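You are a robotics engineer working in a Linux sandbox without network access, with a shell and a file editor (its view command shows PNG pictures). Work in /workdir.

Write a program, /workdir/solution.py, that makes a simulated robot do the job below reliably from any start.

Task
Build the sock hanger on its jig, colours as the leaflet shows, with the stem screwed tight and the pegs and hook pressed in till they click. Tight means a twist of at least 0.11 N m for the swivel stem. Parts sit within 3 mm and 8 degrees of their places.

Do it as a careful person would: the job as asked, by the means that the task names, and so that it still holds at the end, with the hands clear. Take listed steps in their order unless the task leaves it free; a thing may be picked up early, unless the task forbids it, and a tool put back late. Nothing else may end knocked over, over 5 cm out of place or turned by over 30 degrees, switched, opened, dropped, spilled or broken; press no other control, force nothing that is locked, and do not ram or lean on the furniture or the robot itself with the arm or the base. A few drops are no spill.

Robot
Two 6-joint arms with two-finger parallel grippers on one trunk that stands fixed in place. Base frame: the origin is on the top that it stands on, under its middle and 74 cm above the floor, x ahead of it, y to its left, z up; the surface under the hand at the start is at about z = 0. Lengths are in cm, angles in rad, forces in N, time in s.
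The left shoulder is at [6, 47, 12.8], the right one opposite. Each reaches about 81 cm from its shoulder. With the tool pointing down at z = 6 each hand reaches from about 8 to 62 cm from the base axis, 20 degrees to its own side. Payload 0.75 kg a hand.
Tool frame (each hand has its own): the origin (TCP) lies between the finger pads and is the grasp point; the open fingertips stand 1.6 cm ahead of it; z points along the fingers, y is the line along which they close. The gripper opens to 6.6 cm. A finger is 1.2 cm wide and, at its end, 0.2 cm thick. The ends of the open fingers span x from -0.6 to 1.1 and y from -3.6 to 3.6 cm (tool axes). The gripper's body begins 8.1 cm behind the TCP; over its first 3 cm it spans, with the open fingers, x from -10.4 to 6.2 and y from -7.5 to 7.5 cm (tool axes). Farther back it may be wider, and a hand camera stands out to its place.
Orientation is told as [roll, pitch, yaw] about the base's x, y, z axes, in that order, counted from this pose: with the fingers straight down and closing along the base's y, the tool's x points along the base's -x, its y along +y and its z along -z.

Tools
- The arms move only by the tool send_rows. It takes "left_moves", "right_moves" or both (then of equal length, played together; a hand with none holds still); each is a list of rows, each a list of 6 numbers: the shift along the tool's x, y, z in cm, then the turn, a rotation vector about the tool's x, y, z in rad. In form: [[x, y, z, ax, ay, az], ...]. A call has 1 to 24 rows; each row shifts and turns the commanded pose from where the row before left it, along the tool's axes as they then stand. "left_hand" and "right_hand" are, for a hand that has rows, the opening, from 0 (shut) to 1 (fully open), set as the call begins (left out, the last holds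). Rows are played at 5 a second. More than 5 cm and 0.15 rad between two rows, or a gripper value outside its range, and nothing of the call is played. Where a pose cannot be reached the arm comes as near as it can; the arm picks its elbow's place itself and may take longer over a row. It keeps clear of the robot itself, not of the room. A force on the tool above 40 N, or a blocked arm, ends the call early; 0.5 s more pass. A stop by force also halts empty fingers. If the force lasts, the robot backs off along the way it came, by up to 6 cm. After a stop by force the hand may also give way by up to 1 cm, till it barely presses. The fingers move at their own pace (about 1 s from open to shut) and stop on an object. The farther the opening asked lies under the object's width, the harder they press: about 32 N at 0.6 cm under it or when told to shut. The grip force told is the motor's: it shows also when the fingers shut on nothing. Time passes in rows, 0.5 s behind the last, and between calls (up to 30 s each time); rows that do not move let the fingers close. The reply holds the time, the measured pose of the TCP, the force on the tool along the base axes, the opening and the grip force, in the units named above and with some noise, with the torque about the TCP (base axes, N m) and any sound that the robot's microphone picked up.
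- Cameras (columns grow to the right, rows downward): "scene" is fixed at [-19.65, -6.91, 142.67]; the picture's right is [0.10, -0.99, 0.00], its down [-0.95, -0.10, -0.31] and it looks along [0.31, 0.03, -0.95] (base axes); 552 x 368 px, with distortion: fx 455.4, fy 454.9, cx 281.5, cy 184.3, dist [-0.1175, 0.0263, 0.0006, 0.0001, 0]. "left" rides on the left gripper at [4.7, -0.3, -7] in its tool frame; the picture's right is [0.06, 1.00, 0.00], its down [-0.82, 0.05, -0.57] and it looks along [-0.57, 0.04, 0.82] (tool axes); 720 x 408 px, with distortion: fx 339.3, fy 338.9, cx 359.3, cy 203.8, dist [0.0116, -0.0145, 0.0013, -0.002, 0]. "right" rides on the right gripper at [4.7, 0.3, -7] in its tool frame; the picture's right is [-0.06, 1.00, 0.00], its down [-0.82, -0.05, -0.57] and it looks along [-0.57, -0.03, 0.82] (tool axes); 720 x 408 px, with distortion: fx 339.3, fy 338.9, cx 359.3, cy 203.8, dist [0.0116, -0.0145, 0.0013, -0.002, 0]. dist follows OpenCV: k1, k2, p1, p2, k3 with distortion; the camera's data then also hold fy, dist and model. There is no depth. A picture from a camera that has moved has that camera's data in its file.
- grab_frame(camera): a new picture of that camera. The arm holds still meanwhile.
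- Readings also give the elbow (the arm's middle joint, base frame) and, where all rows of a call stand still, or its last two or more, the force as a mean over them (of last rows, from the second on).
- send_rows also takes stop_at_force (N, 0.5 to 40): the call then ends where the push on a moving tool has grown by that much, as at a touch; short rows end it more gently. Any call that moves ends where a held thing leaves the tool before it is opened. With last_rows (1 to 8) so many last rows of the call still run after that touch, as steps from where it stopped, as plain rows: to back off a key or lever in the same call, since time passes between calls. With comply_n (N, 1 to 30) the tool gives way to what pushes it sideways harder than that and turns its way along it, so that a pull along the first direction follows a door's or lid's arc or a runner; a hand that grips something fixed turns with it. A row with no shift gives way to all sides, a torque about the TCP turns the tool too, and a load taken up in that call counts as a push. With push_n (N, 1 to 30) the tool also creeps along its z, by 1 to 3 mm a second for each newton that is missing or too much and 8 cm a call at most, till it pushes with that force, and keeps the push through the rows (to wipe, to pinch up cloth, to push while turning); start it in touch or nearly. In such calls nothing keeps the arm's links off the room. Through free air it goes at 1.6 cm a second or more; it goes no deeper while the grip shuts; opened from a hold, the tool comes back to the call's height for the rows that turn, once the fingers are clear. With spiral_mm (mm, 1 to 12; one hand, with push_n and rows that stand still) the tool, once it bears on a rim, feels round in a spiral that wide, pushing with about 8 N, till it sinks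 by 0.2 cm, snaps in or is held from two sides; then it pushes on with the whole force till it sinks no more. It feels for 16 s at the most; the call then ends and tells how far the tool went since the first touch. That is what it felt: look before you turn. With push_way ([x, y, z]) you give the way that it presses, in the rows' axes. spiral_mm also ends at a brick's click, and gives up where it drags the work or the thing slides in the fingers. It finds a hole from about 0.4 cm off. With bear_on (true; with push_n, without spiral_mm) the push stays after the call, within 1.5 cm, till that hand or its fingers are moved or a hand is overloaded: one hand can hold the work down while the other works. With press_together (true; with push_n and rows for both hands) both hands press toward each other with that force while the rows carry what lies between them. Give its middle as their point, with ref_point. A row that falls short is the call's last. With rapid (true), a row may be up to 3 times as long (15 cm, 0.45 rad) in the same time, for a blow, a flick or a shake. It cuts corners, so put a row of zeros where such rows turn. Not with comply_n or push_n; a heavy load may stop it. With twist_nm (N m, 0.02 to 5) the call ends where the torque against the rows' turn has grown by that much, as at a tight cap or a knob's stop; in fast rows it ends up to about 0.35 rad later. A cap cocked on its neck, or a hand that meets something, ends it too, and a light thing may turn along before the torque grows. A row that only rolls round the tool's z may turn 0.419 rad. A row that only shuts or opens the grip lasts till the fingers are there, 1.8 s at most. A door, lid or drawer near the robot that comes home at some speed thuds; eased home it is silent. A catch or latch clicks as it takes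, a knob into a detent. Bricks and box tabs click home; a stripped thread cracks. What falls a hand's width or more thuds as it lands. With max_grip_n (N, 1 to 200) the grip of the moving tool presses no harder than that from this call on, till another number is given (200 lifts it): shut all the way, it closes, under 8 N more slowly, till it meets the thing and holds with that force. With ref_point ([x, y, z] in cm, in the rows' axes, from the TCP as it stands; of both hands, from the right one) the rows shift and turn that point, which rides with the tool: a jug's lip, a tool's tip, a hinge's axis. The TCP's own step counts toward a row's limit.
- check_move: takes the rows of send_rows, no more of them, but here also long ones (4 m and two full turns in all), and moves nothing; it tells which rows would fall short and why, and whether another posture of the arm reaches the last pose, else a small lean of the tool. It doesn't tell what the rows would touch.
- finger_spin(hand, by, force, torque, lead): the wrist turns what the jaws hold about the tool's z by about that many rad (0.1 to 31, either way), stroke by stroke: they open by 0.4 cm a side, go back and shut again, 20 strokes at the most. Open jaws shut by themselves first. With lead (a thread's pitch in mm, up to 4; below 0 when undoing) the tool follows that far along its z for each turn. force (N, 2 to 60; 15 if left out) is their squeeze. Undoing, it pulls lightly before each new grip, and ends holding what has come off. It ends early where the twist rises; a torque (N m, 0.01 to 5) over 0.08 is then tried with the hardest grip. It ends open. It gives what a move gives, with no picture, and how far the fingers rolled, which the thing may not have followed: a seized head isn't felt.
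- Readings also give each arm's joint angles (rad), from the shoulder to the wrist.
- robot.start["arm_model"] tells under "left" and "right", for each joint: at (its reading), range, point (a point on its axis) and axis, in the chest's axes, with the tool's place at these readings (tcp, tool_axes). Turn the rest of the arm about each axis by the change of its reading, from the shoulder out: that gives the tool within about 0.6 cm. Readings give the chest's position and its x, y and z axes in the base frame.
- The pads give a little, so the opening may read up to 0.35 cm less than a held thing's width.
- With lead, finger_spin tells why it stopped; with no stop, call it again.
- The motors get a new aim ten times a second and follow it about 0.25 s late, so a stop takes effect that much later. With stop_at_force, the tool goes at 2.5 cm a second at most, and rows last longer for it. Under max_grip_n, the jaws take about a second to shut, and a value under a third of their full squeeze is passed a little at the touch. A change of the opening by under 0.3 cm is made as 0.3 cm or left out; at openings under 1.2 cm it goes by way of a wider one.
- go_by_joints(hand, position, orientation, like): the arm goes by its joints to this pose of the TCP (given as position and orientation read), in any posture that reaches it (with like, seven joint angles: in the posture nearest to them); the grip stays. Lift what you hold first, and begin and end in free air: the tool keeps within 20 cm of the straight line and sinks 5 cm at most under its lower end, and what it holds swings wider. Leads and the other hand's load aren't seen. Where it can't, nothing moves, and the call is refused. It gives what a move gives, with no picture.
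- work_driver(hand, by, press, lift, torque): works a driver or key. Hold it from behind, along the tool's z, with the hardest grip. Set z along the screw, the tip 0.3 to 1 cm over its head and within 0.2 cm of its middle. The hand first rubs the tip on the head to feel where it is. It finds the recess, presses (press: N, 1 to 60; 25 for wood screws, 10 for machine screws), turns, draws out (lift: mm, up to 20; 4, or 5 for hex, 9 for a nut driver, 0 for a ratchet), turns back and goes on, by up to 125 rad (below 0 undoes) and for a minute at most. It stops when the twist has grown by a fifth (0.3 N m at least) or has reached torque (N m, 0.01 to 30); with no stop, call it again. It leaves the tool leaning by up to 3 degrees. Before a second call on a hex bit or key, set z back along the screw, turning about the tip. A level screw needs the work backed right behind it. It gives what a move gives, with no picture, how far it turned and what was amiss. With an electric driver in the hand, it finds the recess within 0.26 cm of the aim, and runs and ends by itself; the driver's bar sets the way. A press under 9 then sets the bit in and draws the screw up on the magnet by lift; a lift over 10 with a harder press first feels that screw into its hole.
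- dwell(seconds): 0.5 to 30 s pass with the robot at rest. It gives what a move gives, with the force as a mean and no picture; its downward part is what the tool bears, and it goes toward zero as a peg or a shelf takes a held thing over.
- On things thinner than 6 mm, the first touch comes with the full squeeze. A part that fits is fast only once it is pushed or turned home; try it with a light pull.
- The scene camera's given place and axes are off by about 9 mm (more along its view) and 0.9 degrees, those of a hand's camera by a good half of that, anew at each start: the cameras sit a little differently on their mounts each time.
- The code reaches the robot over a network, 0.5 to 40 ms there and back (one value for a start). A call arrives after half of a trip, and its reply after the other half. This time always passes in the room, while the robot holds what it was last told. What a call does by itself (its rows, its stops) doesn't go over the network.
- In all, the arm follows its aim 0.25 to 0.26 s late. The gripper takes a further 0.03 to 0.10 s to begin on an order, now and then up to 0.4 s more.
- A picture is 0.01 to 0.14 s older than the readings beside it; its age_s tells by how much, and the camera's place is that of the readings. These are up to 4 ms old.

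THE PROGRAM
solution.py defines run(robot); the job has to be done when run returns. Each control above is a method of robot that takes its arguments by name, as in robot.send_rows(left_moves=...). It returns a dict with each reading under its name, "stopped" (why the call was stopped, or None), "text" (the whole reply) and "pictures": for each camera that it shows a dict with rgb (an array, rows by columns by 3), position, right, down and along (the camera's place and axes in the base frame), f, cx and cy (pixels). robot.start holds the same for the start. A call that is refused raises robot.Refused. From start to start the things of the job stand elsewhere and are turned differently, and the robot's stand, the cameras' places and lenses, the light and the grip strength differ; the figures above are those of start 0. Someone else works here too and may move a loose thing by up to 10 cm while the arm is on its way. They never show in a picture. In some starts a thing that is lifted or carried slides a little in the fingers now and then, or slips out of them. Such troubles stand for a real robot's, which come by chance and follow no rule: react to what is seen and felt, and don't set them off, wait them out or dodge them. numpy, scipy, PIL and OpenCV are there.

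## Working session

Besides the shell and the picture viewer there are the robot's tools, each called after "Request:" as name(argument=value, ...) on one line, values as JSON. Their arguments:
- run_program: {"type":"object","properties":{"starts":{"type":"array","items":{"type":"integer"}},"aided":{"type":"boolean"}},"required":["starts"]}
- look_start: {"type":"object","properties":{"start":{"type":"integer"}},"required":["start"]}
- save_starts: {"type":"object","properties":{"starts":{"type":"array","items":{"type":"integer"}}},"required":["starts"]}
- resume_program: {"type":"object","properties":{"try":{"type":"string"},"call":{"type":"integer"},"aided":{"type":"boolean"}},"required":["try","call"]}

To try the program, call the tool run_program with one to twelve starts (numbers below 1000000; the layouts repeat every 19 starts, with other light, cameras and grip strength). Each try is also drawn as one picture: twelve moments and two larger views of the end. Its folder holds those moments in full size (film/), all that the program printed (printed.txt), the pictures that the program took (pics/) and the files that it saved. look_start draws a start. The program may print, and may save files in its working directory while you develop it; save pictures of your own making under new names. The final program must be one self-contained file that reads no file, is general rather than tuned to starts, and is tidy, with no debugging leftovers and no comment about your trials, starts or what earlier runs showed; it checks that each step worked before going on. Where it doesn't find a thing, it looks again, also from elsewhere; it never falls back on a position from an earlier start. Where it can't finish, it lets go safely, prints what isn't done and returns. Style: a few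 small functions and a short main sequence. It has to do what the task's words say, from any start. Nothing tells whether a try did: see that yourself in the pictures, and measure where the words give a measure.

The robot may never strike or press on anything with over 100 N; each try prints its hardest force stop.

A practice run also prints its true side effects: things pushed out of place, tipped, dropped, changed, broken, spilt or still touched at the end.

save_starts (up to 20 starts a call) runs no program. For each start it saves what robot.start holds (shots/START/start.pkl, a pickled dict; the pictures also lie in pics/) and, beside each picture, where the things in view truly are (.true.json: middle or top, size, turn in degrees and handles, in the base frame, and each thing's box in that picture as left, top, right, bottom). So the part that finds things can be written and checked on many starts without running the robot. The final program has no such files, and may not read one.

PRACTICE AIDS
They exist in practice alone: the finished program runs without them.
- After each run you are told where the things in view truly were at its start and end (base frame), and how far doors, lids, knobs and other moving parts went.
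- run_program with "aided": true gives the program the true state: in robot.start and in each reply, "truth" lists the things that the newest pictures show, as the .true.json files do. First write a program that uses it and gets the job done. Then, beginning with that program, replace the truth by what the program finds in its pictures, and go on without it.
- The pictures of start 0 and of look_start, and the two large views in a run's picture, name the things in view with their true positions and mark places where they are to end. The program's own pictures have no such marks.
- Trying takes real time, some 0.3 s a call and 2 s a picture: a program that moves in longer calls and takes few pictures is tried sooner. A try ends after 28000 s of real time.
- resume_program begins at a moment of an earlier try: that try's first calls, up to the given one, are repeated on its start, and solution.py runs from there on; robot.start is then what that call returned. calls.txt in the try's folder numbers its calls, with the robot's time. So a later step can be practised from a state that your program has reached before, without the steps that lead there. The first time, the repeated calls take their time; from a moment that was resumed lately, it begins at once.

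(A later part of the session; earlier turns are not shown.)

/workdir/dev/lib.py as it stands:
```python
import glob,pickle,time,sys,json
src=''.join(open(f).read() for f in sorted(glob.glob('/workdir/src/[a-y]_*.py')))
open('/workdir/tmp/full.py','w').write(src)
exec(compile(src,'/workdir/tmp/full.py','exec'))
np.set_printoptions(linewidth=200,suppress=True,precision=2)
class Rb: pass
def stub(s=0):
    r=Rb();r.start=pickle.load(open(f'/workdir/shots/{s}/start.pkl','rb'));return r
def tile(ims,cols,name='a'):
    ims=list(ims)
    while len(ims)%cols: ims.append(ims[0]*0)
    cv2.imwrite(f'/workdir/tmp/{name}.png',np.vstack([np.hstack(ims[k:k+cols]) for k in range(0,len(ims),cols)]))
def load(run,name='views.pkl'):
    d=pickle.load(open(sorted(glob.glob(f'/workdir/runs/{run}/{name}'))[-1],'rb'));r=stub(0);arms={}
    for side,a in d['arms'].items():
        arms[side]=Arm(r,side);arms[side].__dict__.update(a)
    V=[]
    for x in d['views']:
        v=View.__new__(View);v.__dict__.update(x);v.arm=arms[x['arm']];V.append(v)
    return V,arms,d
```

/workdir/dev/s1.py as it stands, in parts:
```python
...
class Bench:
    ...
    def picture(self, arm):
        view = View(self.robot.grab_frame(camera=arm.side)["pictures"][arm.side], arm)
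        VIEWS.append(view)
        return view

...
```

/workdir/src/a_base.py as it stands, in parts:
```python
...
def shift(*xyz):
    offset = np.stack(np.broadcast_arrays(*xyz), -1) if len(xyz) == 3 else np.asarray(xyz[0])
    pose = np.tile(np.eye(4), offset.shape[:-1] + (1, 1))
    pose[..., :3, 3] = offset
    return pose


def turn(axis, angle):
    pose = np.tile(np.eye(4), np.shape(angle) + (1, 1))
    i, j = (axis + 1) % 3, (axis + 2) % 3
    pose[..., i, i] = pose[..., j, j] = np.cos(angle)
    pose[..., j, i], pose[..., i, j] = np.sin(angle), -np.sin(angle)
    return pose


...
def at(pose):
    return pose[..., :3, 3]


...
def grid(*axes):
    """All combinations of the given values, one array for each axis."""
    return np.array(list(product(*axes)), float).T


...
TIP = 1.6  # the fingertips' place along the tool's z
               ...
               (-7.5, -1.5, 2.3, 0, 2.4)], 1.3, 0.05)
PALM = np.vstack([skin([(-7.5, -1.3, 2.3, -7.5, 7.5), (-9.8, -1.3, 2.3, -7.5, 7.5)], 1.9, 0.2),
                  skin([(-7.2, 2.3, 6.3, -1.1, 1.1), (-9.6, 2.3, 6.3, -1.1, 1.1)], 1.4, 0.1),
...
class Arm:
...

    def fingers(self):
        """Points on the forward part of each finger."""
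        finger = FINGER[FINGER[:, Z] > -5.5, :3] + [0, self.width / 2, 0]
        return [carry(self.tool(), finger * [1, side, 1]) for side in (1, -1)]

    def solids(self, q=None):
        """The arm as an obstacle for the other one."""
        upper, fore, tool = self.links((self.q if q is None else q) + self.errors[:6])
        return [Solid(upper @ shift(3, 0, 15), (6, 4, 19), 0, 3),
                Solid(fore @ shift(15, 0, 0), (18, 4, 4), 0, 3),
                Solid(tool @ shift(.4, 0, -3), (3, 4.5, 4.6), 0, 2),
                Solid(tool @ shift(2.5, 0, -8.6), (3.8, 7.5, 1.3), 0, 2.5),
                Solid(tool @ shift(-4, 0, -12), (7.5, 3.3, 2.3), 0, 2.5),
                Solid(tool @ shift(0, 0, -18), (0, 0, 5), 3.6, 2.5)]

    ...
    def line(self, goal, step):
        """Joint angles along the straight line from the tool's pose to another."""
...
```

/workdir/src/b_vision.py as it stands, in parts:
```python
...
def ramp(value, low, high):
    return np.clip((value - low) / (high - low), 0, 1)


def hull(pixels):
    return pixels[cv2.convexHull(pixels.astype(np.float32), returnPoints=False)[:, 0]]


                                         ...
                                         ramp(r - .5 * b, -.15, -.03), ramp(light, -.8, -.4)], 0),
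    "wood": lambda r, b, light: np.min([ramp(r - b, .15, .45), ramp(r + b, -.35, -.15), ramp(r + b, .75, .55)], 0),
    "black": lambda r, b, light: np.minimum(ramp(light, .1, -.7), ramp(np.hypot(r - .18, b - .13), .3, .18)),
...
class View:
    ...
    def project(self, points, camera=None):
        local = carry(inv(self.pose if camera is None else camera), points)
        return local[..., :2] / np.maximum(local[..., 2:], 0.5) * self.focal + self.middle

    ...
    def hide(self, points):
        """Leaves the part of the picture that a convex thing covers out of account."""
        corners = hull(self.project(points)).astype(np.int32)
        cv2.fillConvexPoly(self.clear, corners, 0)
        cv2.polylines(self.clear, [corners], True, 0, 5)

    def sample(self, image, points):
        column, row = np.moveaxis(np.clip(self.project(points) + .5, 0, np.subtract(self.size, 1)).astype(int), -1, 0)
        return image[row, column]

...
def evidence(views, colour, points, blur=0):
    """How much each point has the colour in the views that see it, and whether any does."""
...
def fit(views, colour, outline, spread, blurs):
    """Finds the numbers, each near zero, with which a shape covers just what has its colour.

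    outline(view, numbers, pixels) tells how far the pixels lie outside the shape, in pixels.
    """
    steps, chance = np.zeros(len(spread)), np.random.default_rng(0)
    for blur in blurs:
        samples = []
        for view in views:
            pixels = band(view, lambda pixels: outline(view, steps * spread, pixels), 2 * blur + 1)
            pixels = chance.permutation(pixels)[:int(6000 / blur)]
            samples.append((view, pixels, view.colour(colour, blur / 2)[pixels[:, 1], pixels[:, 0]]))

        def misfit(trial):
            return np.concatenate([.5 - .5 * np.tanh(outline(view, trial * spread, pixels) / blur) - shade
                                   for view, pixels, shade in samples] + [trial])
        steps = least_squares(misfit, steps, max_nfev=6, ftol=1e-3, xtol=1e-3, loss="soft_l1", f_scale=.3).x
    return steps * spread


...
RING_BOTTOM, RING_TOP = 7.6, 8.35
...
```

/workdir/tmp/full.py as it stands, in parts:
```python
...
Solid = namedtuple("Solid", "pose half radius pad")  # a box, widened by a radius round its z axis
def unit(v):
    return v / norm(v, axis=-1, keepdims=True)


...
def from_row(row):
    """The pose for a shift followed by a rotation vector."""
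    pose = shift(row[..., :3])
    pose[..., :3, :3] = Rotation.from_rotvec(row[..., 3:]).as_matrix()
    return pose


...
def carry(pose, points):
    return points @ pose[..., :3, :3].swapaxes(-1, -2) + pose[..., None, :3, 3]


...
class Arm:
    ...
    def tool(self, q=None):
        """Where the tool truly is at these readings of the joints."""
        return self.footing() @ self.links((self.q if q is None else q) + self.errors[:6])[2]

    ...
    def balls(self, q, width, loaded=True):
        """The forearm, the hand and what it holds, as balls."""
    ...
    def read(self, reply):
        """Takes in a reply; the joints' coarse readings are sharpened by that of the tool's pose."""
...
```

View /workdir/tmp/a.png

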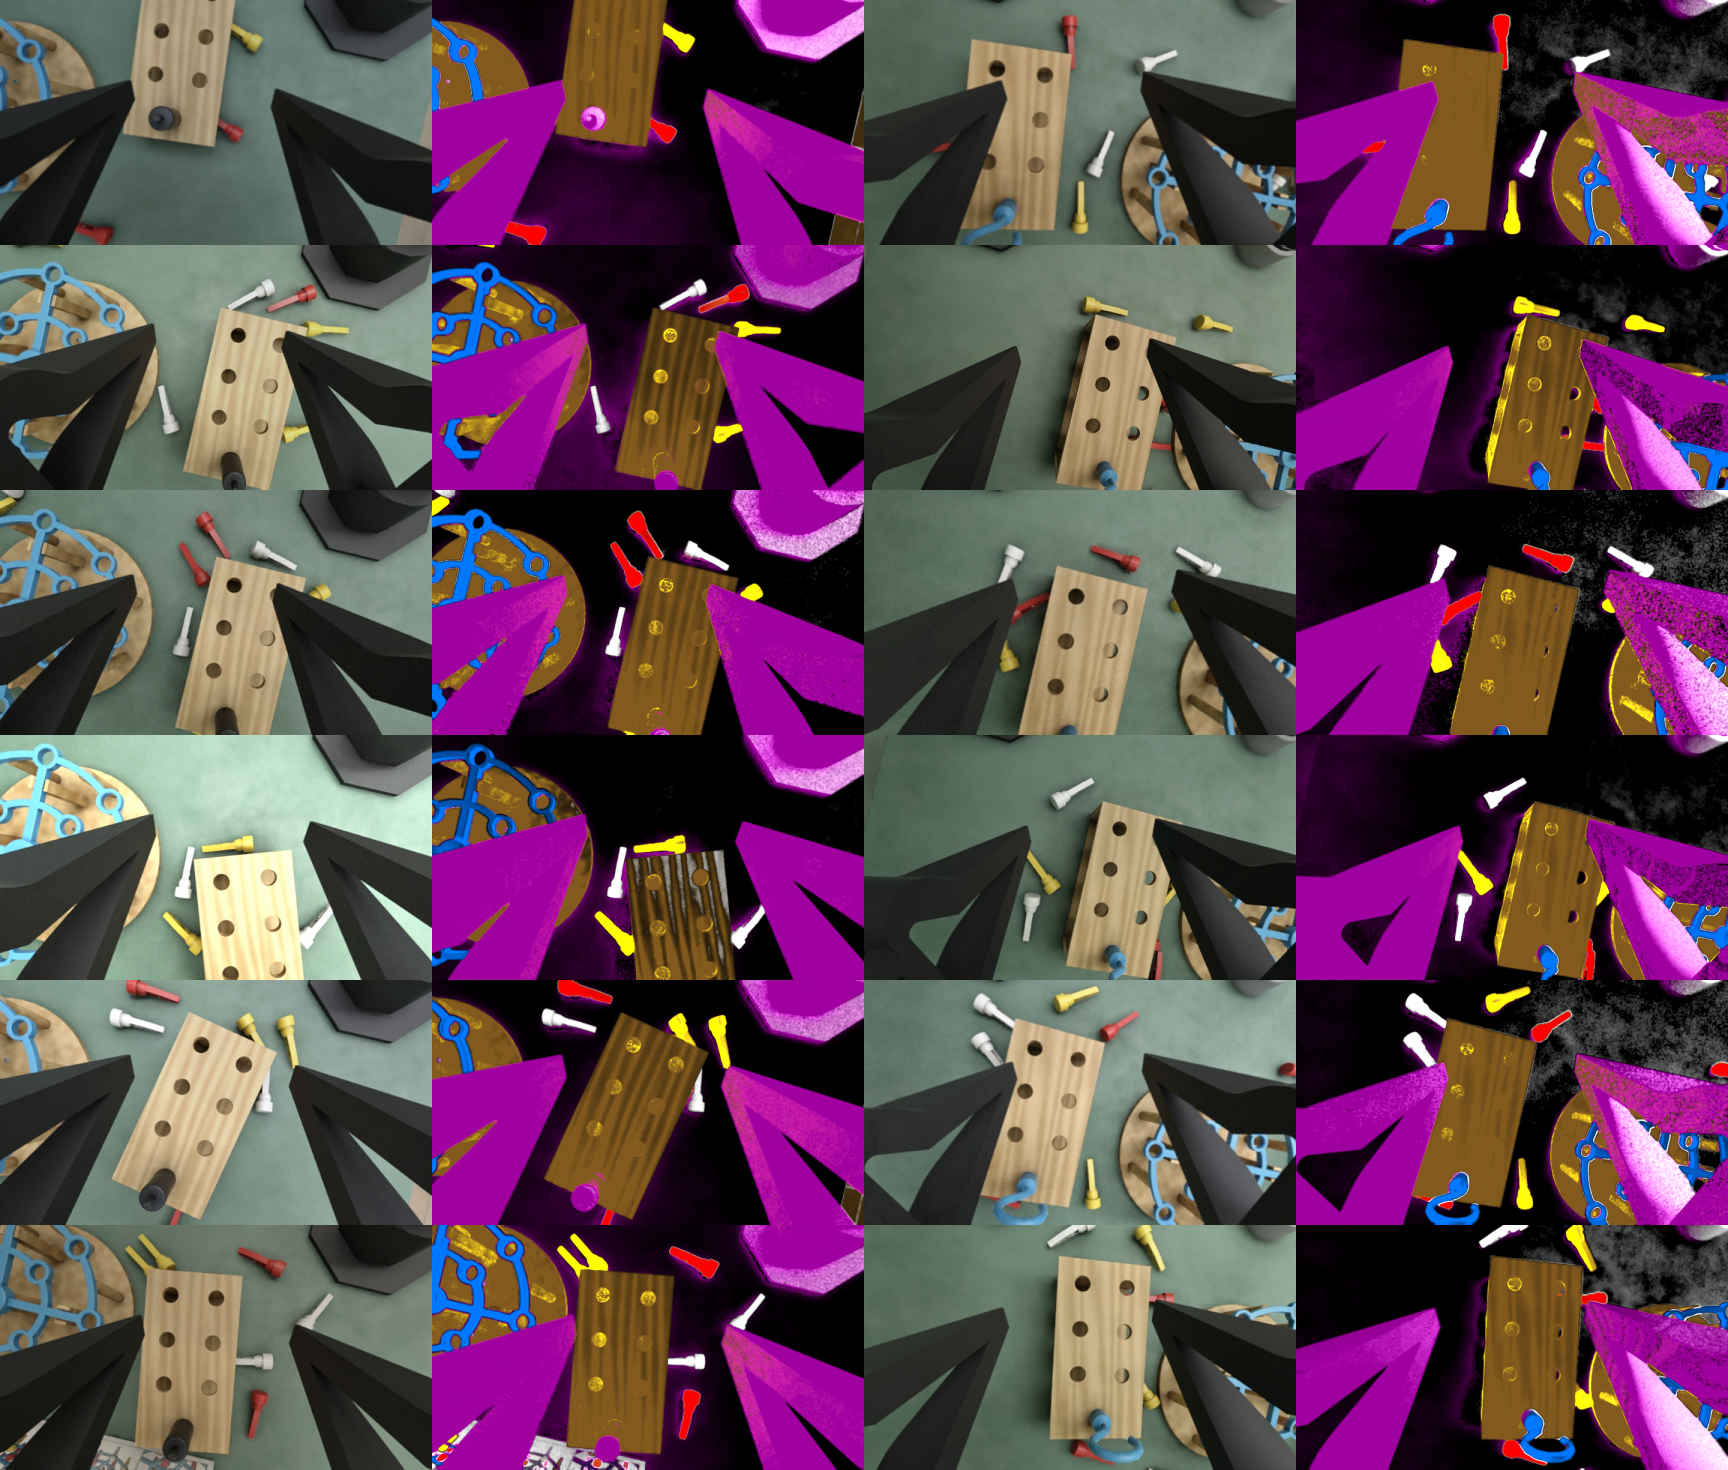

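```bash
cd /workdir; cat > dev/t_fing.py <<'E'
exec(open('dev/lib.py').read())
ims=[]
for s in (1,4,5):
    V,arms,d=load(f'02[12]_start{s}/')
    for side,A in arms.items():
        W=[v for v in V if v.arm is A];m=np.percentile([v.rgb[::1,::1,1] for v in W],70,axis=0);im=cv2.cvtColor((m*2).clip(0,255).astype(np.uint8),cv2.COLOR_GRAY2BGR)
        v=W[3];A.q=v.q
        for pts,col in (([(x,y,1.6) for x in(-.45,.85) for y in (0,.25)]+[(-2.3,0,-3.8),(2.2,0,-3.8),(2.2,2,-3.8),(-2.3,2,-3.8),(2.2,0,-5.5),(-2,0,-5.5),(2.2,3,-5.5)],(0,0,255)),):
            for sg in (1,-1):
                P=(np.array(pts)+[0,3.3,0])*[1,sg,1]
                cv2.polylines(im,[hull(v.project(carry(A.tool(),P))).astype(np.int32)],True,col,1)
        ims.append(im)
tile(ims,2)
E
python dev/t_fing.py
```

```text
(no output)
```

View /workdir/tmp/a.png

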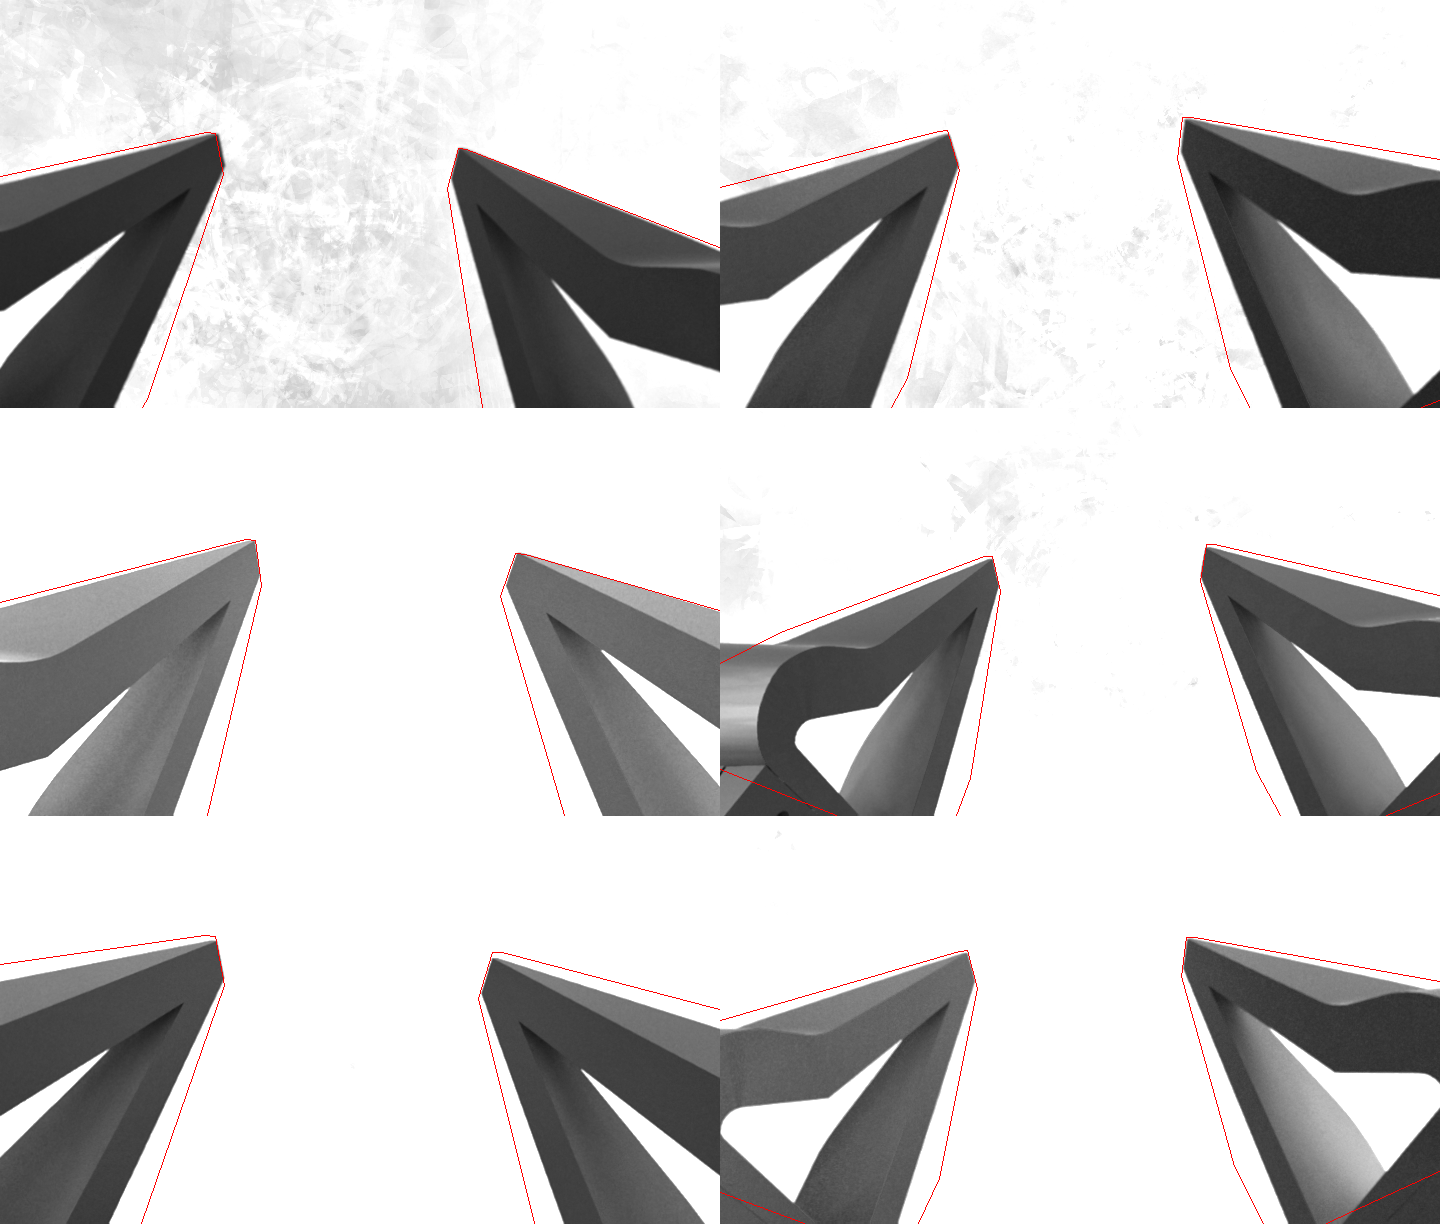

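```bash
cd /workdir; python - <<'E'
s=open('src/a_base.py').read()
a=s.index('    def fingers(self):');b=s.index('    def solids(self, q=None):')
s=s[:a]+'''    def fingers(self):
        """The corners of each finger."""
        return [carry(self.tool(), (FINGER_CORNERS + [0, self.width / 2, 0]) * [1, side, 1]) for side in (1, -1)]

'''+s[b:]
s=s.replace('''PALM = np.vstack''','''FINGER_CORNERS = np.vstack([grid((-.45, .85), (0, .25), [TIP]).T, grid((-1.8, 2.2), (0, 2.2), (-3.8, -7)).T])
PALM = np.vstack''')
open('src/a_base.py','w').write(s)
s=open('dev/lib.py').read()
s=s.replace("v.arm=arms[x['arm']];V.append(v)","""v.arm=A=arms[x['arm']];V.append(v);A.q=v.q
        if remask:
            v.clear=np.pad(np.ones(np.subtract(v.size[::-1], 6), np.uint8), 3)
            for p in A.fingers(): v.hide(p)""").replace("def load(run,name='views.pkl'):","def load(run,name='views.pkl',remask=True):")
open('dev/lib.py','w').write(s)
E
cat > dev/t_leaf.py <<'E'
exec(open('dev/lib.py').read())
V,arms,d=load('022_start11');W=d['ring']@inv(shift(36,5,0))
def rect(v,T,st=.06):
    b,a=np.meshgrid(np.arange(33,-2,-st),np.arange(24,-24,-st),indexing='ij')
    P=carry(T,np.stack([0*a,a,b],-1));return cv2.remap(v.rgb,v.project(P).astype(np.float32),None,1),v.sample(v.clear,P)>0
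from scipy.optimize import minimize
def pose(x): return W@shift(x[0],4,0)@turn(Y,x[1])
def cost(x):
    R=[rect(v,pose(x),.15) for v in V[3:]];c=n=0
    G=[(lambda g:g-cv2.GaussianBlur(g,(0,0),6))(cv2.GaussianBlur(np.log(r[0][...,0]+10.).astype(np.float32),(0,0),1))*r[1] for r in R]
    G=np.array(G)[:,35:200,30:290];return -(G.sum(0)**2-(G**2).sum(0)).mean()
best=min([(cost([x,a]),x,a) for x in np.arange(49,54,.5) for a in np.arange(.35,.75,.05)]);print(best)
r=minimize(cost,best[1:],method='Nelder-Mead',options=dict(maxfev=50));print(r.x,np.degrees(r.x[1]))
R=[rect(v,pose(r.x),.04) for v in V[3:]]
w=[m*1./norm(at(v.pose)-[58,4,12])**6 for v,(i,m) in zip(V[3:],R)]
im=(sum(i*k[...,None] for (i,m),k in zip(R,w))/(sum(w)[...,None]+1e-20)).astype(np.uint8)[...,::-1].copy()
for a in range(-24,25,2): cv2.putText(im,str(a),(int((24-a)/.04),870),0,.4,(0,0,255));cv2.line(im,(int((24-a)/.04),850),(int((24-a)/.04),860),(0,0,255))
for b in range(0,33,2): cv2.putText(im,str(b),(12,int((33-b)/.04)),0,.4,(0,0,255));cv2.line(im,(0,int((33-b)/.04)),(10,int((33-b)/.04)),(0,0,255))
cv2.imwrite('tmp/a.png',im)
E
time python dev/t_leaf.py
```

```text
(np.float32(-4.6082993), np.float64(51.0), np.float64(0.49999999999999994))
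[50.69  0.52] 29.769417746559938
real	0m40.632s
user	0m39.060s
sys	0m1.824s
```

View /workdir/tmp/a.png

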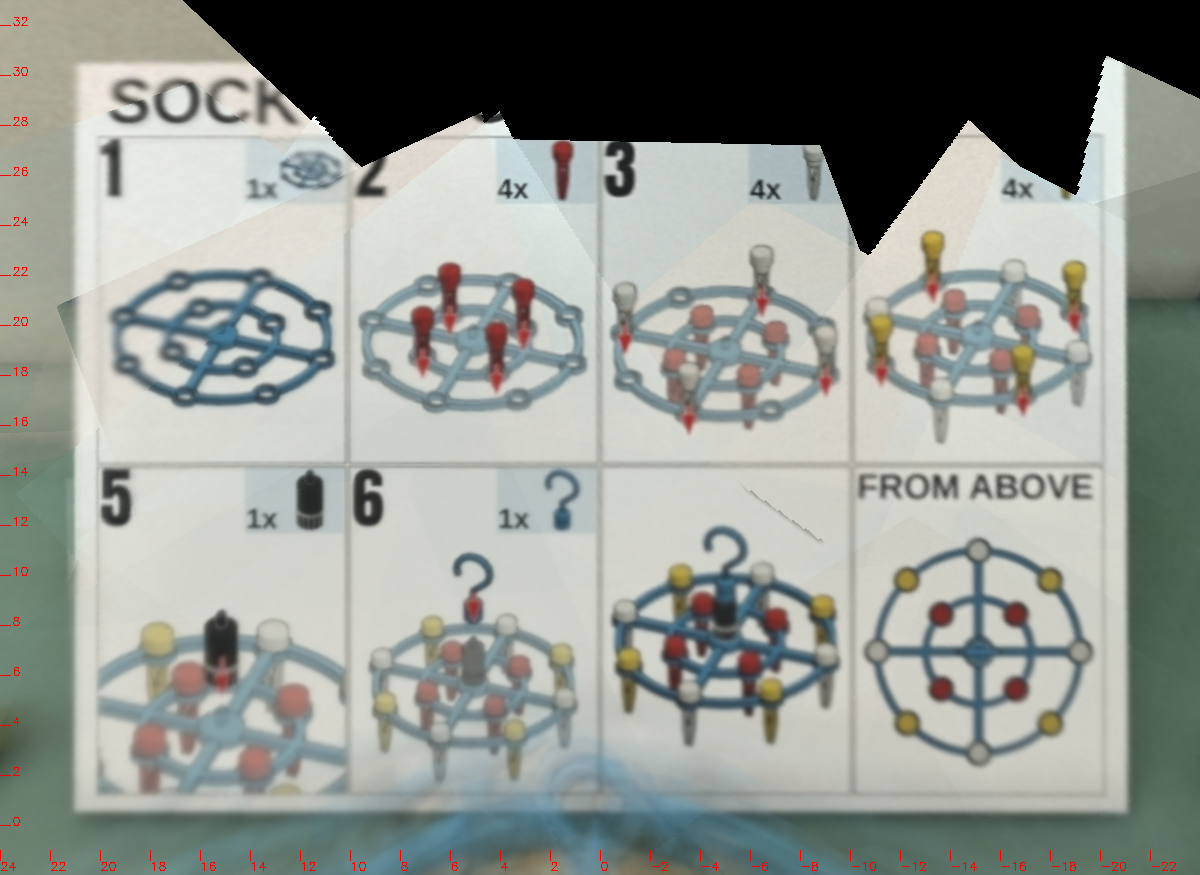

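```bash
cd /workdir; python - <<'E'
s=open('src/b_vision.py').read()
s=s.replace('''np.min([ramp(r - b, .15, .45), ramp(r + b, -.35, -.15), ramp(r + b, .75, .55)], 0)''','''np.min([ramp(r - .6 * b, .06, .2), ramp(r + b, -.35, -.15), ramp(r + b, .75, .55)], 0)''')
s=s.replace('''    steps, chance = np.zeros(len(spread)), np.random.default_rng(0)
    for blur in blurs:''','''    steps, chance = np.zeros(len(spread) + 1), np.random.default_rng(0)

    def outside(view, steps, pixels):  # the last number widens the shape, as colours bleed
        return outline(view, steps[:-1] * spread, pixels) - .2 * steps[-1]
    for blur in blurs:''')
s=s.replace("lambda pixels: outline(view, steps * spread, pixels), 2 * blur + 1)","lambda pixels: outside(view, steps, pixels), 2 * blur + 1)")
s=s.replace("np.tanh(outline(view, trial * spread, pixels) / blur)","np.tanh(outside(view, trial, pixels) / blur)")
s=s.replace("    return steps * spread\n","    return steps[:-1] * spread\n")
open('src/b_vision.py','w').write(s)
E
cat > src/c_things.py <<'E'


# ---------------------------------------------------------------- the things, and how they are found

class Kind:
    """The shape of a thing, made of convex pieces, and the ways in which it may stand or lie."""

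    def __init__(self, name, rests, rods=(), boxes=(), inside=None, outside=()):
        self.name, self.rests, self.solids, self.pieces, balls = name, rests, list(boxes), [], []
        for box in boxes:
            self.pieces.append(carry(box.pose, grid(*[(-half, half) for half in box.half]).T))
        for a, b in np.array(rods, float):
            length, around = norm(b[:3] - a[:3]), np.arange(16) * np.pi / 8
            pose = shift(a[:3] + b[:3]) / [1, 1, 1, 2] @ turn(Y, np.arctan2(b[X] - a[X], b[Z] - a[Z]))
            pose[3, 3] = 1
            self.solids.append(Solid(pose, (0, 0, length / 2), max(a[3], b[3]), 0))
            self.pieces.append(carry(pose, np.array([(r * np.cos(t), r * np.sin(t), z) for t in around
                                                     for z, r in ((-length / 2, a[3]), (length / 2, b[3]))])))
            balls.extend(np.linspace(a, b, int(length) + 3)[1:-1])
        self.balls = np.array(balls)
        self.inside = self.balls[:, :3] if inside is None else np.array(inside, float)
        self.outside = np.array(outside, float).reshape(-1, 3)

    def outline(self, view, pose, pixels):
        """How far the pixels lie outside the thing's picture."""
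        distances = []
        for piece in self.pieces:
            corners = hull(view.project(carry(pose, piece)))
            normals = unit(np.roll(corners, -1, 0) - corners)[:, ::-1] * [1, -1]
            distances.append((pixels @ normals.T - (corners * normals).sum(1)).max(1))
        return np.min(distances, 0)


def drum(z0, r0, z1, r1):
    return (0, 0, z0, r0), (0, 0, z1, r1)


STAND_TOP = 7.4
SHEET = turn(Y, np.pi / 6)  # the leaflet leans back from its lower edge
ARC = [(2.1 * np.cos(t), 0, 5.3 + 2.1 * np.sin(t), .42) for t in np.linspace(-np.pi / 2, 3.5, 10)]
PEG = Kind("peg", [shift(0, 0, 1.25) @ turn(Y, -1.44)],
           rods=[drum(-.7, 1.2, .7, 1.2), drum(-1.7, .85, 0, .87), drum(-6.9, .4, -1, .65)],
           inside=[(0, y, z) for y in (-.8, 0, .8) for z in (-.35, .35)] + [(0, 0, -z) for z in np.arange(1.3, 6.7, .7)],
           outside=[(0, y * side, z) for side in (1, -1) for y, z in
                    ((.6, 1.6), (1.9, 0), (1.3, -2.8), (1.2, -4), (1.1, -5.2), (1.1, -6.3), (.3, -7.7))])
STEM = Kind("stem", [shift(0, 0, STAND_TOP + 3.7)], rods=[drum(-3.7, 1.3, 1.3, 1.3), drum(0, .38, 2.5, .38)],
            inside=grid((-.7, .7), (-.7, .7), (-3, -1, 1)).T)
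HOOK = Kind("hook", [shift(0, 0, STAND_TOP + 1.5)],
            rods=[drum(-1.5, 1.1, .85, 1.1), drum(0, .45, 3.4, .42), *zip(ARC, ARC[1:])])
STAND = Kind("stand", [shift(0, 0, STAND_TOP)], boxes=[Solid(shift(0, 0, -STAND_TOP / 2), (11, 5.8, STAND_TOP / 2), 0, 0)],
             inside=grid((-10, -7, -2.7, 2.7, 7, 10), (-4.8, 0, 4.8), [0]).T,
             outside=np.vstack([grid((-9, -3, 3, 9), (-7.3, 7.3), [0]).T, grid((-12.5, 12.5), (-4, 0, 4), [0]).T]))
LEAFLET = Kind("leaflet", [np.eye(4)], boxes=[Solid(SHEET @ shift(.1, 0, 15.5), (.1, 21, 15), 0, 0)],
               inside=carry(SHEET, grid([0], (-19, -10, 0, 10, 19), (1.5, 13, 16)).T),
               outside=np.vstack([grid([-1.5], (-18, -9, 0, 9, 18), [0]).T, carry(SHEET, grid([0], (-23, 23), (2, 6, 10)).T)]))


class Thing:
    def __init__(self, kind, colour, pose):
        self.kind, self.colour, self.pose = kind, colour, pose

    def __str__(self):
        return "%s %s" % (self.colour, self.kind.name)

    def solids(self):
        return [solid._replace(pose=self.pose @ solid.pose) for solid in self.kind.solids]

    def hide_in(self, views):
        for view, piece in product(views, self.kind.pieces):
            view.hide(carry(self.pose, piece))

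    def match(self, views, poses=None):
        """How much more the thing's colour shows inside it than around it, and how much of it is in view."""
        poses = self.pose if poses is None else poses
        inside, seen = evidence(views, self.colour, carry(poses, self.kind.inside))
        outside = evidence(views, self.colour, carry(poses, self.kind.outside))[0]
        return inside.mean(-1) - outside.sum(-1) / max(len(self.kind.outside), 1), seen.mean(-1)

    def refine(self, views, spread, frame=np.eye(4), blurs=(5, 2.5, 1.3)):
        """Fits the pose to the views; the spread tells how freely it may shift and turn along a frame's axes."""
        free, pivot = np.flatnonzero(spread), shift(at(self.pose) - at(frame)) @ frame

        def moved(numbers):
            return pivot @ from_row(np.bincount(free, numbers, 6)) @ inv(pivot) @ self.pose
        self.pose = moved(fit(views, self.colour, lambda view, numbers, pixels: self.kind.outline(view, moved(numbers), pixels),
                              np.array(spread)[free], blurs))


def find(views, kind, colour, count, area, step=.5):
    """Up to so many things of a kind and colour, the clearest first. They are then hidden in the views."""
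    thing, found = Thing(kind, colour, None), []
    places = np.concatenate([area @ rest for rest in kind.rests])
    middle = kind.inside[norm(kind.inside, axis=1).argmin()]
    places = places[evidence(views, colour, at(places @ shift(0, 0, 0)))[0] > .4]
    poses = shift(at(places)) @ turn(Z, np.arange(0, 6.2, np.pi / 18))[:, None] @ shift(-at(places)) @ places
    return poses
E
cat > dev/t_st.py <<'E'
exec(open('dev/lib.py').read())
def truth(s):
    T={}
    for f in glob.glob(f'shots/{s}/pics/*.true.json'):
        for t in json.load(open(f))['things']: T[(t['name'],tuple(t['centre']))]=t
    return list(T.values())
for s in (1,2,7,11):
    V,arms,d=load(f'022_start{s}');T=truth(s);W=d['ring']@inv(shift(*[t for t in T if t['name']=='hanger ring'][0]['centre'][:2],0))
    for t in T:
        if t['name']!='peg stand': continue
        P=W@shift(*t['centre'][:2],0)@turn(Z,np.radians(t['yaw']+90))
        views=[v for v in V[23:] if norm(at(v.pose)[:2]-at(P)[:2])<22]
        def ol(v,n,px):
            K=Kind('s',[],boxes=[Solid(shift(n[0],n[1],(7.4+n[2])/2)@turn(Z,n[5]),(11+n[3],5.8+n[4],(7.4+n[2])/2),0,0)],inside=[[0,0,0]]);return K.outline(v,P,px)
        print(s,len(views),fit(views,'wood',ol,np.array([1,1,1,1,1,.1]),(5,2.5,1.3)))
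E
time python dev/t_st.py
```

```text
1 8 [-0.07  0.04 -0.13  0.06  0.04  0.01]
1 7 [ 0.01 -0.12  0.15  0.1   0.16 -0.01]
2 8 [-0.08 -0.1   0.2   0.07  0.09 -0.  ]
2 8 [ 0.05  0.06 -0.01 -0.07 -0.06 -0.  ]
7 9 [-0.01 -0.11  0.14 -0.01  0.04 -0.  ]
7 10 [-0.03  0.08  0.24  0.11  0.07 -0.  ]
11 8 [-0.06 -0.08  0.17 -0.08  0.   -0.  ]
11 7 [-0.04  0.05 -0.11  0.   -0.    0.  ]
real	0m3.918s
user	0m6.909s
sys	0m0.182s
```

```bash
cd /workdir; python - <<'E'
s=open('src/c_things.py').read()
s=s.replace('''            pose = shift(a[:3] + b[:3]) / [1, 1, 1, 2] @ turn(Y, np.arctan2(b[X] - a[X], b[Z] - a[Z]))
            pose[3, 3] = 1
''','''            pose = shift((a + b)[:3] / 2) @ turn(Y, np.arctan2(b[X] - a[X], b[Z] - a[Z]))
''')
a=s.index('LEAFLET = Kind');b=s.index('class Thing')
s=s[:a]+'''LEAFLET = Kind("leaflet", [turn(Y, np.pi / 6) @ shift(0, 0, 13)], boxes=[Solid(shift(.1, 0, 2.5), (.1, 21, 15), 0, 0)],
               inside=np.vstack([grid([0], (-19.5, -11, -1, 9, 19.5), (-11, -2.5, 2.5, 10.5)).T]),
               outside=np.vstack([grid([-.5], (-18, -9, 0, 9, 18), [-14]).T, grid([0], (-23, 23), (-11, -7, -3)).T]))
JIG = Kind("jig", [], rods=[drum(0, 13.1, 1.2, 13.1), drum(0, 12.9, RING_TOP, 12.9), drum(RING_TOP, 1, 10.2, 1)])
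FLAT, LOOSE = (.5, .5, 0, 0, 0, .2), (.5, .5, .05, .02, .02, .2)  # how freely a thing shifts and turns in a fit


'''+s[b:]
s=s.replace('''SHEET = turn(Y, np.pi / 6)  # the leaflet leans back from its lower edge
''','')
a=s.index('def find(')
s=s[:a]+'''def find(views, kind, colour, count):
    """Up to so many things of a kind and colour, the clearest first. They are then hidden in the views."""
    step = .5 if len(kind.balls) else 1
    x, y = grid(np.arange(0, 75, step), np.arange(-56, 56, step))
    places = np.concatenate([shift(x, y, 0) @ shift(0, 0, rest[Z, 3]) @ shift(-at(rest)) @ rest for rest in kind.rests])
    places = places[evidence(views, colour, at(places))[0] > .45]
    yaws = turn(Z, np.arange(0, 6.2, np.pi / 18))[:, None]
    poses = (shift(at(places)) @ yaws @ shift(-at(places)) @ places).reshape(-1, 4, 4)
    found = []
    for _ in range(count + 3):
        match = Thing(kind, colour, None).match(views, poses)[0]
        poses = poses[np.argsort(-match)[:np.sum(match > .3)]]
        if len(found) == count or not len(poses):
            break
        thing = Thing(kind, colour, poses[0])
        near = sorted(views, key=lambda view: norm(at(view.pose) - at(thing.pose)) / (thing.match([view])[1] + .01))[:6]
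        thing.refine(near, LOOSE if kind is PEG else FLAT)
        thing.score = thing.match(views)
        if thing.match(views)[0] > .45:
            found.append(thing)
            thing.hide_in(views)
        poses = poses[norm(at(poses) - at(poses[0]), axis=1) > 1]
    return found
'''
open('src/c_things.py','w').write(s)
E
cat >> dev/lib.py <<'E'
def truth(s):
    T={}
    for f in glob.glob(f'/workdir/shots/{s%19}/pics/*.true.json'):
        for t in json.load(open(f))['things']: T[(t['name'],tuple(t['centre']))]=t
    return list(T.values())
PAL=dict(blue=(255,120,0),red=(0,0,255),yellow=(0,255,255),white=(255,255,255),wood=(30,90,130),black=(160,0,160))
def draw(v,things,scale=1):
    im=v.rgb[...,::-1].copy();im=cv2.resize(im,None,fx=scale,fy=scale,interpolation=cv2.INTER_AREA if scale<1 else cv2.INTER_CUBIC)
    for t in things:
        for p in t.kind.pieces: cv2.polylines(im,[(((hull(v.project(carry(t.pose,p)))+.5)*scale-.5).clip(-3000,3000)*8).astype(np.int32)],True,(255,0,255),1,cv2.LINE_AA,3)
    return im
E
cat > dev/t_find.py <<'E'
exec(open('dev/lib.py').read())
ims=[]
for s in map(int,sys.argv[1:]):
    V,arms,d=load(f'02[12]_start{s}');T=truth(s);W=d['ring']@inv(shift(*[t for t in T if t['name']=='hanger ring'][0]['centre'][:2],0))
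    views=V[23:];t0=time.time();Thing(JIG,'wood',d['ring']).hide_in(views);things=[];ts=[]
    import copy
    keep=[v.clear.copy() for v in views]
    things+=find(views,STEM,'black',1)+find(views,HOOK,'blue',1);ts.append(time.time()-t0)
    things+=find(views,STAND,'wood',2);ts.append(time.time()-t0)
    things+=find(views,LEAFLET,'white',1);ts.append(time.time()-t0)
    for c in ('red','yellow','white'): things+=find(views,PEG,c,5)
    print(s,np.array(ts),round(time.time()-t0,1))
    for t in things:
        mid={'peg':-3.1,'stem':-.6,'hook':3.2,'stand':-3.1,'leaflet':0}[t.kind.name];c=at(inv(W)@t.pose@shift(0,0,mid))
        e=min([np.array(x['centre'])-c for x in T if x['name'].endswith(t.kind.name)],key=norm,default=0*c)
        if t.kind is not PEG or norm(e)>.25 or t.score[0]<.8 or abs(t.pose[2,3]-1.25)>.15: print('  ',t,c,'err',e,np.array(t.score),'z',t.pose[2,3].round(2),'pitch',np.degrees(np.arcsin(t.pose[2,2])).round())
    print('  ',[sum(t.colour==c and t.kind is PEG for t in things) for c in ('red','yellow','white')])
    ims+=[draw(V[k],things,.6) for k in (26,27,36,37)]
    pickle.dump(([(t.kind.name,t.colour,t.pose) for t in things],d['ring']),open(f'tmp/things{s}.pkl','wb'))
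tile(ims,4)
E
time python dev/t_find.py 0 1 2
```

```text
0 [ 4.02  7.83 11.13] 20.6
   black stem [ 13.99 -44.63  10.5 ] err [24.71 72.63 -0.  ] [0.99 1.  ] z 11.1 pitch 90.0
   blue hook [ 37.88 -27.03  12.1 ] err [-0.08  0.03 -0.  ] [0.97 1.  ] z 8.9 pitch 90.0
   wood stand [ 29.55 -27.06   4.3 ] err [-0.05  0.06 -0.  ] [0.72 0.94] z 7.4 pitch 90.0
   wood stand [30.53 27.76  4.3 ] err [ -1.03 -54.76  -0.  ] [0.85 1.  ] z 7.4 pitch 90.0
   white leaflet [59.29 -8.31 11.26] err [ 0. -0.  0.] [0.82 0.85] z 11.26 pitch 60.0
   yellow peg [ 42.54 -25.86   1.08] err [-0.04  0.16 -0.28] [0.86 0.86] z 1.5 pitch 8.0
   white peg [12.97 23.92  1.11] err [-0.07 -0.12 -0.31] [1. 1.] z 1.6 pitch 9.0
   white peg [ 21.11 -35.32   1.03] err [-0.11  0.02 -0.23] [1. 1.] z 1.46 pitch 8.0
   white peg [43.55 34.95  1.02] err [-0.15 -0.05 -0.22] [0.99 1.  ] z 1.42 pitch 7.0
   [4, 4, 4]
1 [ 4.5   7.9  10.32] 18.3
   black stem [ 6.27 46.84 10.5 ] err [ 25.93 -25.24  -0.  ] [1. 1.] z 11.1 pitch 90.0
   blue hook [ 43.06 -34.36  12.1 ] err [-0.16 -0.04  0.  ] [0.99 1.  ] z 8.9 pitch 90.0
   wood stand [ 34.77 -35.41   4.3 ] err [-0.07  0.11 -0.  ] [0.78 0.89] z 7.4 pitch 90.0
   wood stand [23.93 21.02  4.3 ] err [ 0.07 -0.02 -0.  ] [0.83 1.  ] z 7.4 pitch 90.0
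   white leaflet [66.73  1.65 11.26] err [0. 0. 0.] [0.71 0.75] z 11.26 pitch 60.0
   red peg [ 38.7  -45.43   1.08] err [-0.1   0.13 -0.28] [1. 1.] z 1.55 pitch 9.0
   red peg [ 19.55 -31.11   1.07] err [-0.15  0.01 -0.27] [1. 1.] z 1.35 pitch 5.0
   red peg [31.41 27.81  0.95] err [-14.41  -0.21   0.05] [0.64 0.64] z 1.29 pitch 6.0
   yellow peg [ 30.42 -43.03   1.12] err [-0.02  0.03 -0.32] [0.86 0.86] z 1.26 pitch 3.0
   yellow peg [16.94 27.52  0.91] err [0.06 0.08 0.09] [0.71 0.71] z 1.13 pitch 4.0
   yellow peg [11.71 20.97  0.74] err [-0.11 -0.07  0.06] [0.75 0.93] z 1.25 pitch 9.0
   white peg [ 35.   -22.39   1.27] err [ 0.   -0.01 -0.47] [1. 1.] z 1.67 pitch 8.0
   white peg [36.38  9.87  1.09] err [ 0.02 -0.07 -0.29] [0.98 1.  ] z 1.56 pitch 9.0
   white peg [21.79 14.09  1.05] err [ 0.01 -0.09 -0.25] [0.98 1.  ] z 1.45 pitch 7.0
   white peg [ 17.86 -16.11   1.27] err [ 0.14 -0.19 -0.47] [0.89 1.  ] z 1.68 pitch 8.0
   white peg [69.94 21.54  0.59] err [-17.34 -10.54   0.21] [0.57 1.  ] z 1.26 pitch 12.0
   [4, 4, 5]
2 [5.78 8.26 9.91] 16.9
   black stem [ 7.29 47.67 10.5 ] err [0. 0. 0.] [0.99 1.  ] z 11.1 pitch nan
   blue hook [ 42.86 -22.01  12.1 ] err [-0.06  0.01 -0.  ] [0.92 1.  ] z 8.9 pitch 90.0
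   wood stand [ 34.43 -22.08   4.3 ] err [ 0.07  0.08 -0.  ] [0.81 0.94] z 7.4 pitch 90.0
   wood stand [34.56 32.06  4.3 ] err [-0.06 -0.06 -0.  ] [0.8 1. ] z 7.4 pitch 90.0
   white leaflet [68.94  9.78 11.26] err [0. 0. 0.] [0.74 0.8 ] z 11.26 pitch 60.0
   yellow peg [37.99 43.61  0.77] err [-0.09 -0.11  0.03] [0.8 1. ] z 1.23 pitch 9.0
   yellow peg [21.38 43.6   0.84] err [ 0.02 -0.1  -0.04] [0.7 1. ] z 1.38 pitch 10.0
   yellow peg [ 20.31 -25.27   0.95] err [-0.01  0.07 -0.15] [0.71 1.  ] z 1.6 pitch 12.0
   white peg [19.16 30.22  1.14] err [-0.06 -0.02 -0.34] [0.97 1.  ] z 1.52 pitch 7.0
   white peg [ 49.95 -12.45   1.13] err [ 0.05 -0.15 -0.33] [0.96 1.  ] z 1.35 pitch 4.0
   white peg [39.61 21.14  1.19] err [ 0.09 -0.04 -0.39] [0.9 1. ] z 1.53 pitch 6.0
   [4, 4, 4]/workdir/dev/t_find.py:16: RuntimeWarning: invalid value encountered in arcsin
  if t.kind is not PEG or norm(e)>.25 or t.score[0]<.8 or abs(t.pose[2,3]-1.25)>.15: print('  ',t,c,'err',e,np.array(t.score),'z',t.pose[2,3].round(2),'pitch',np.degrees(np.arcsin(t.pose[2,2])).round())

real	0m56.534s
user	1m11.754s
sys	0m0.984s
```

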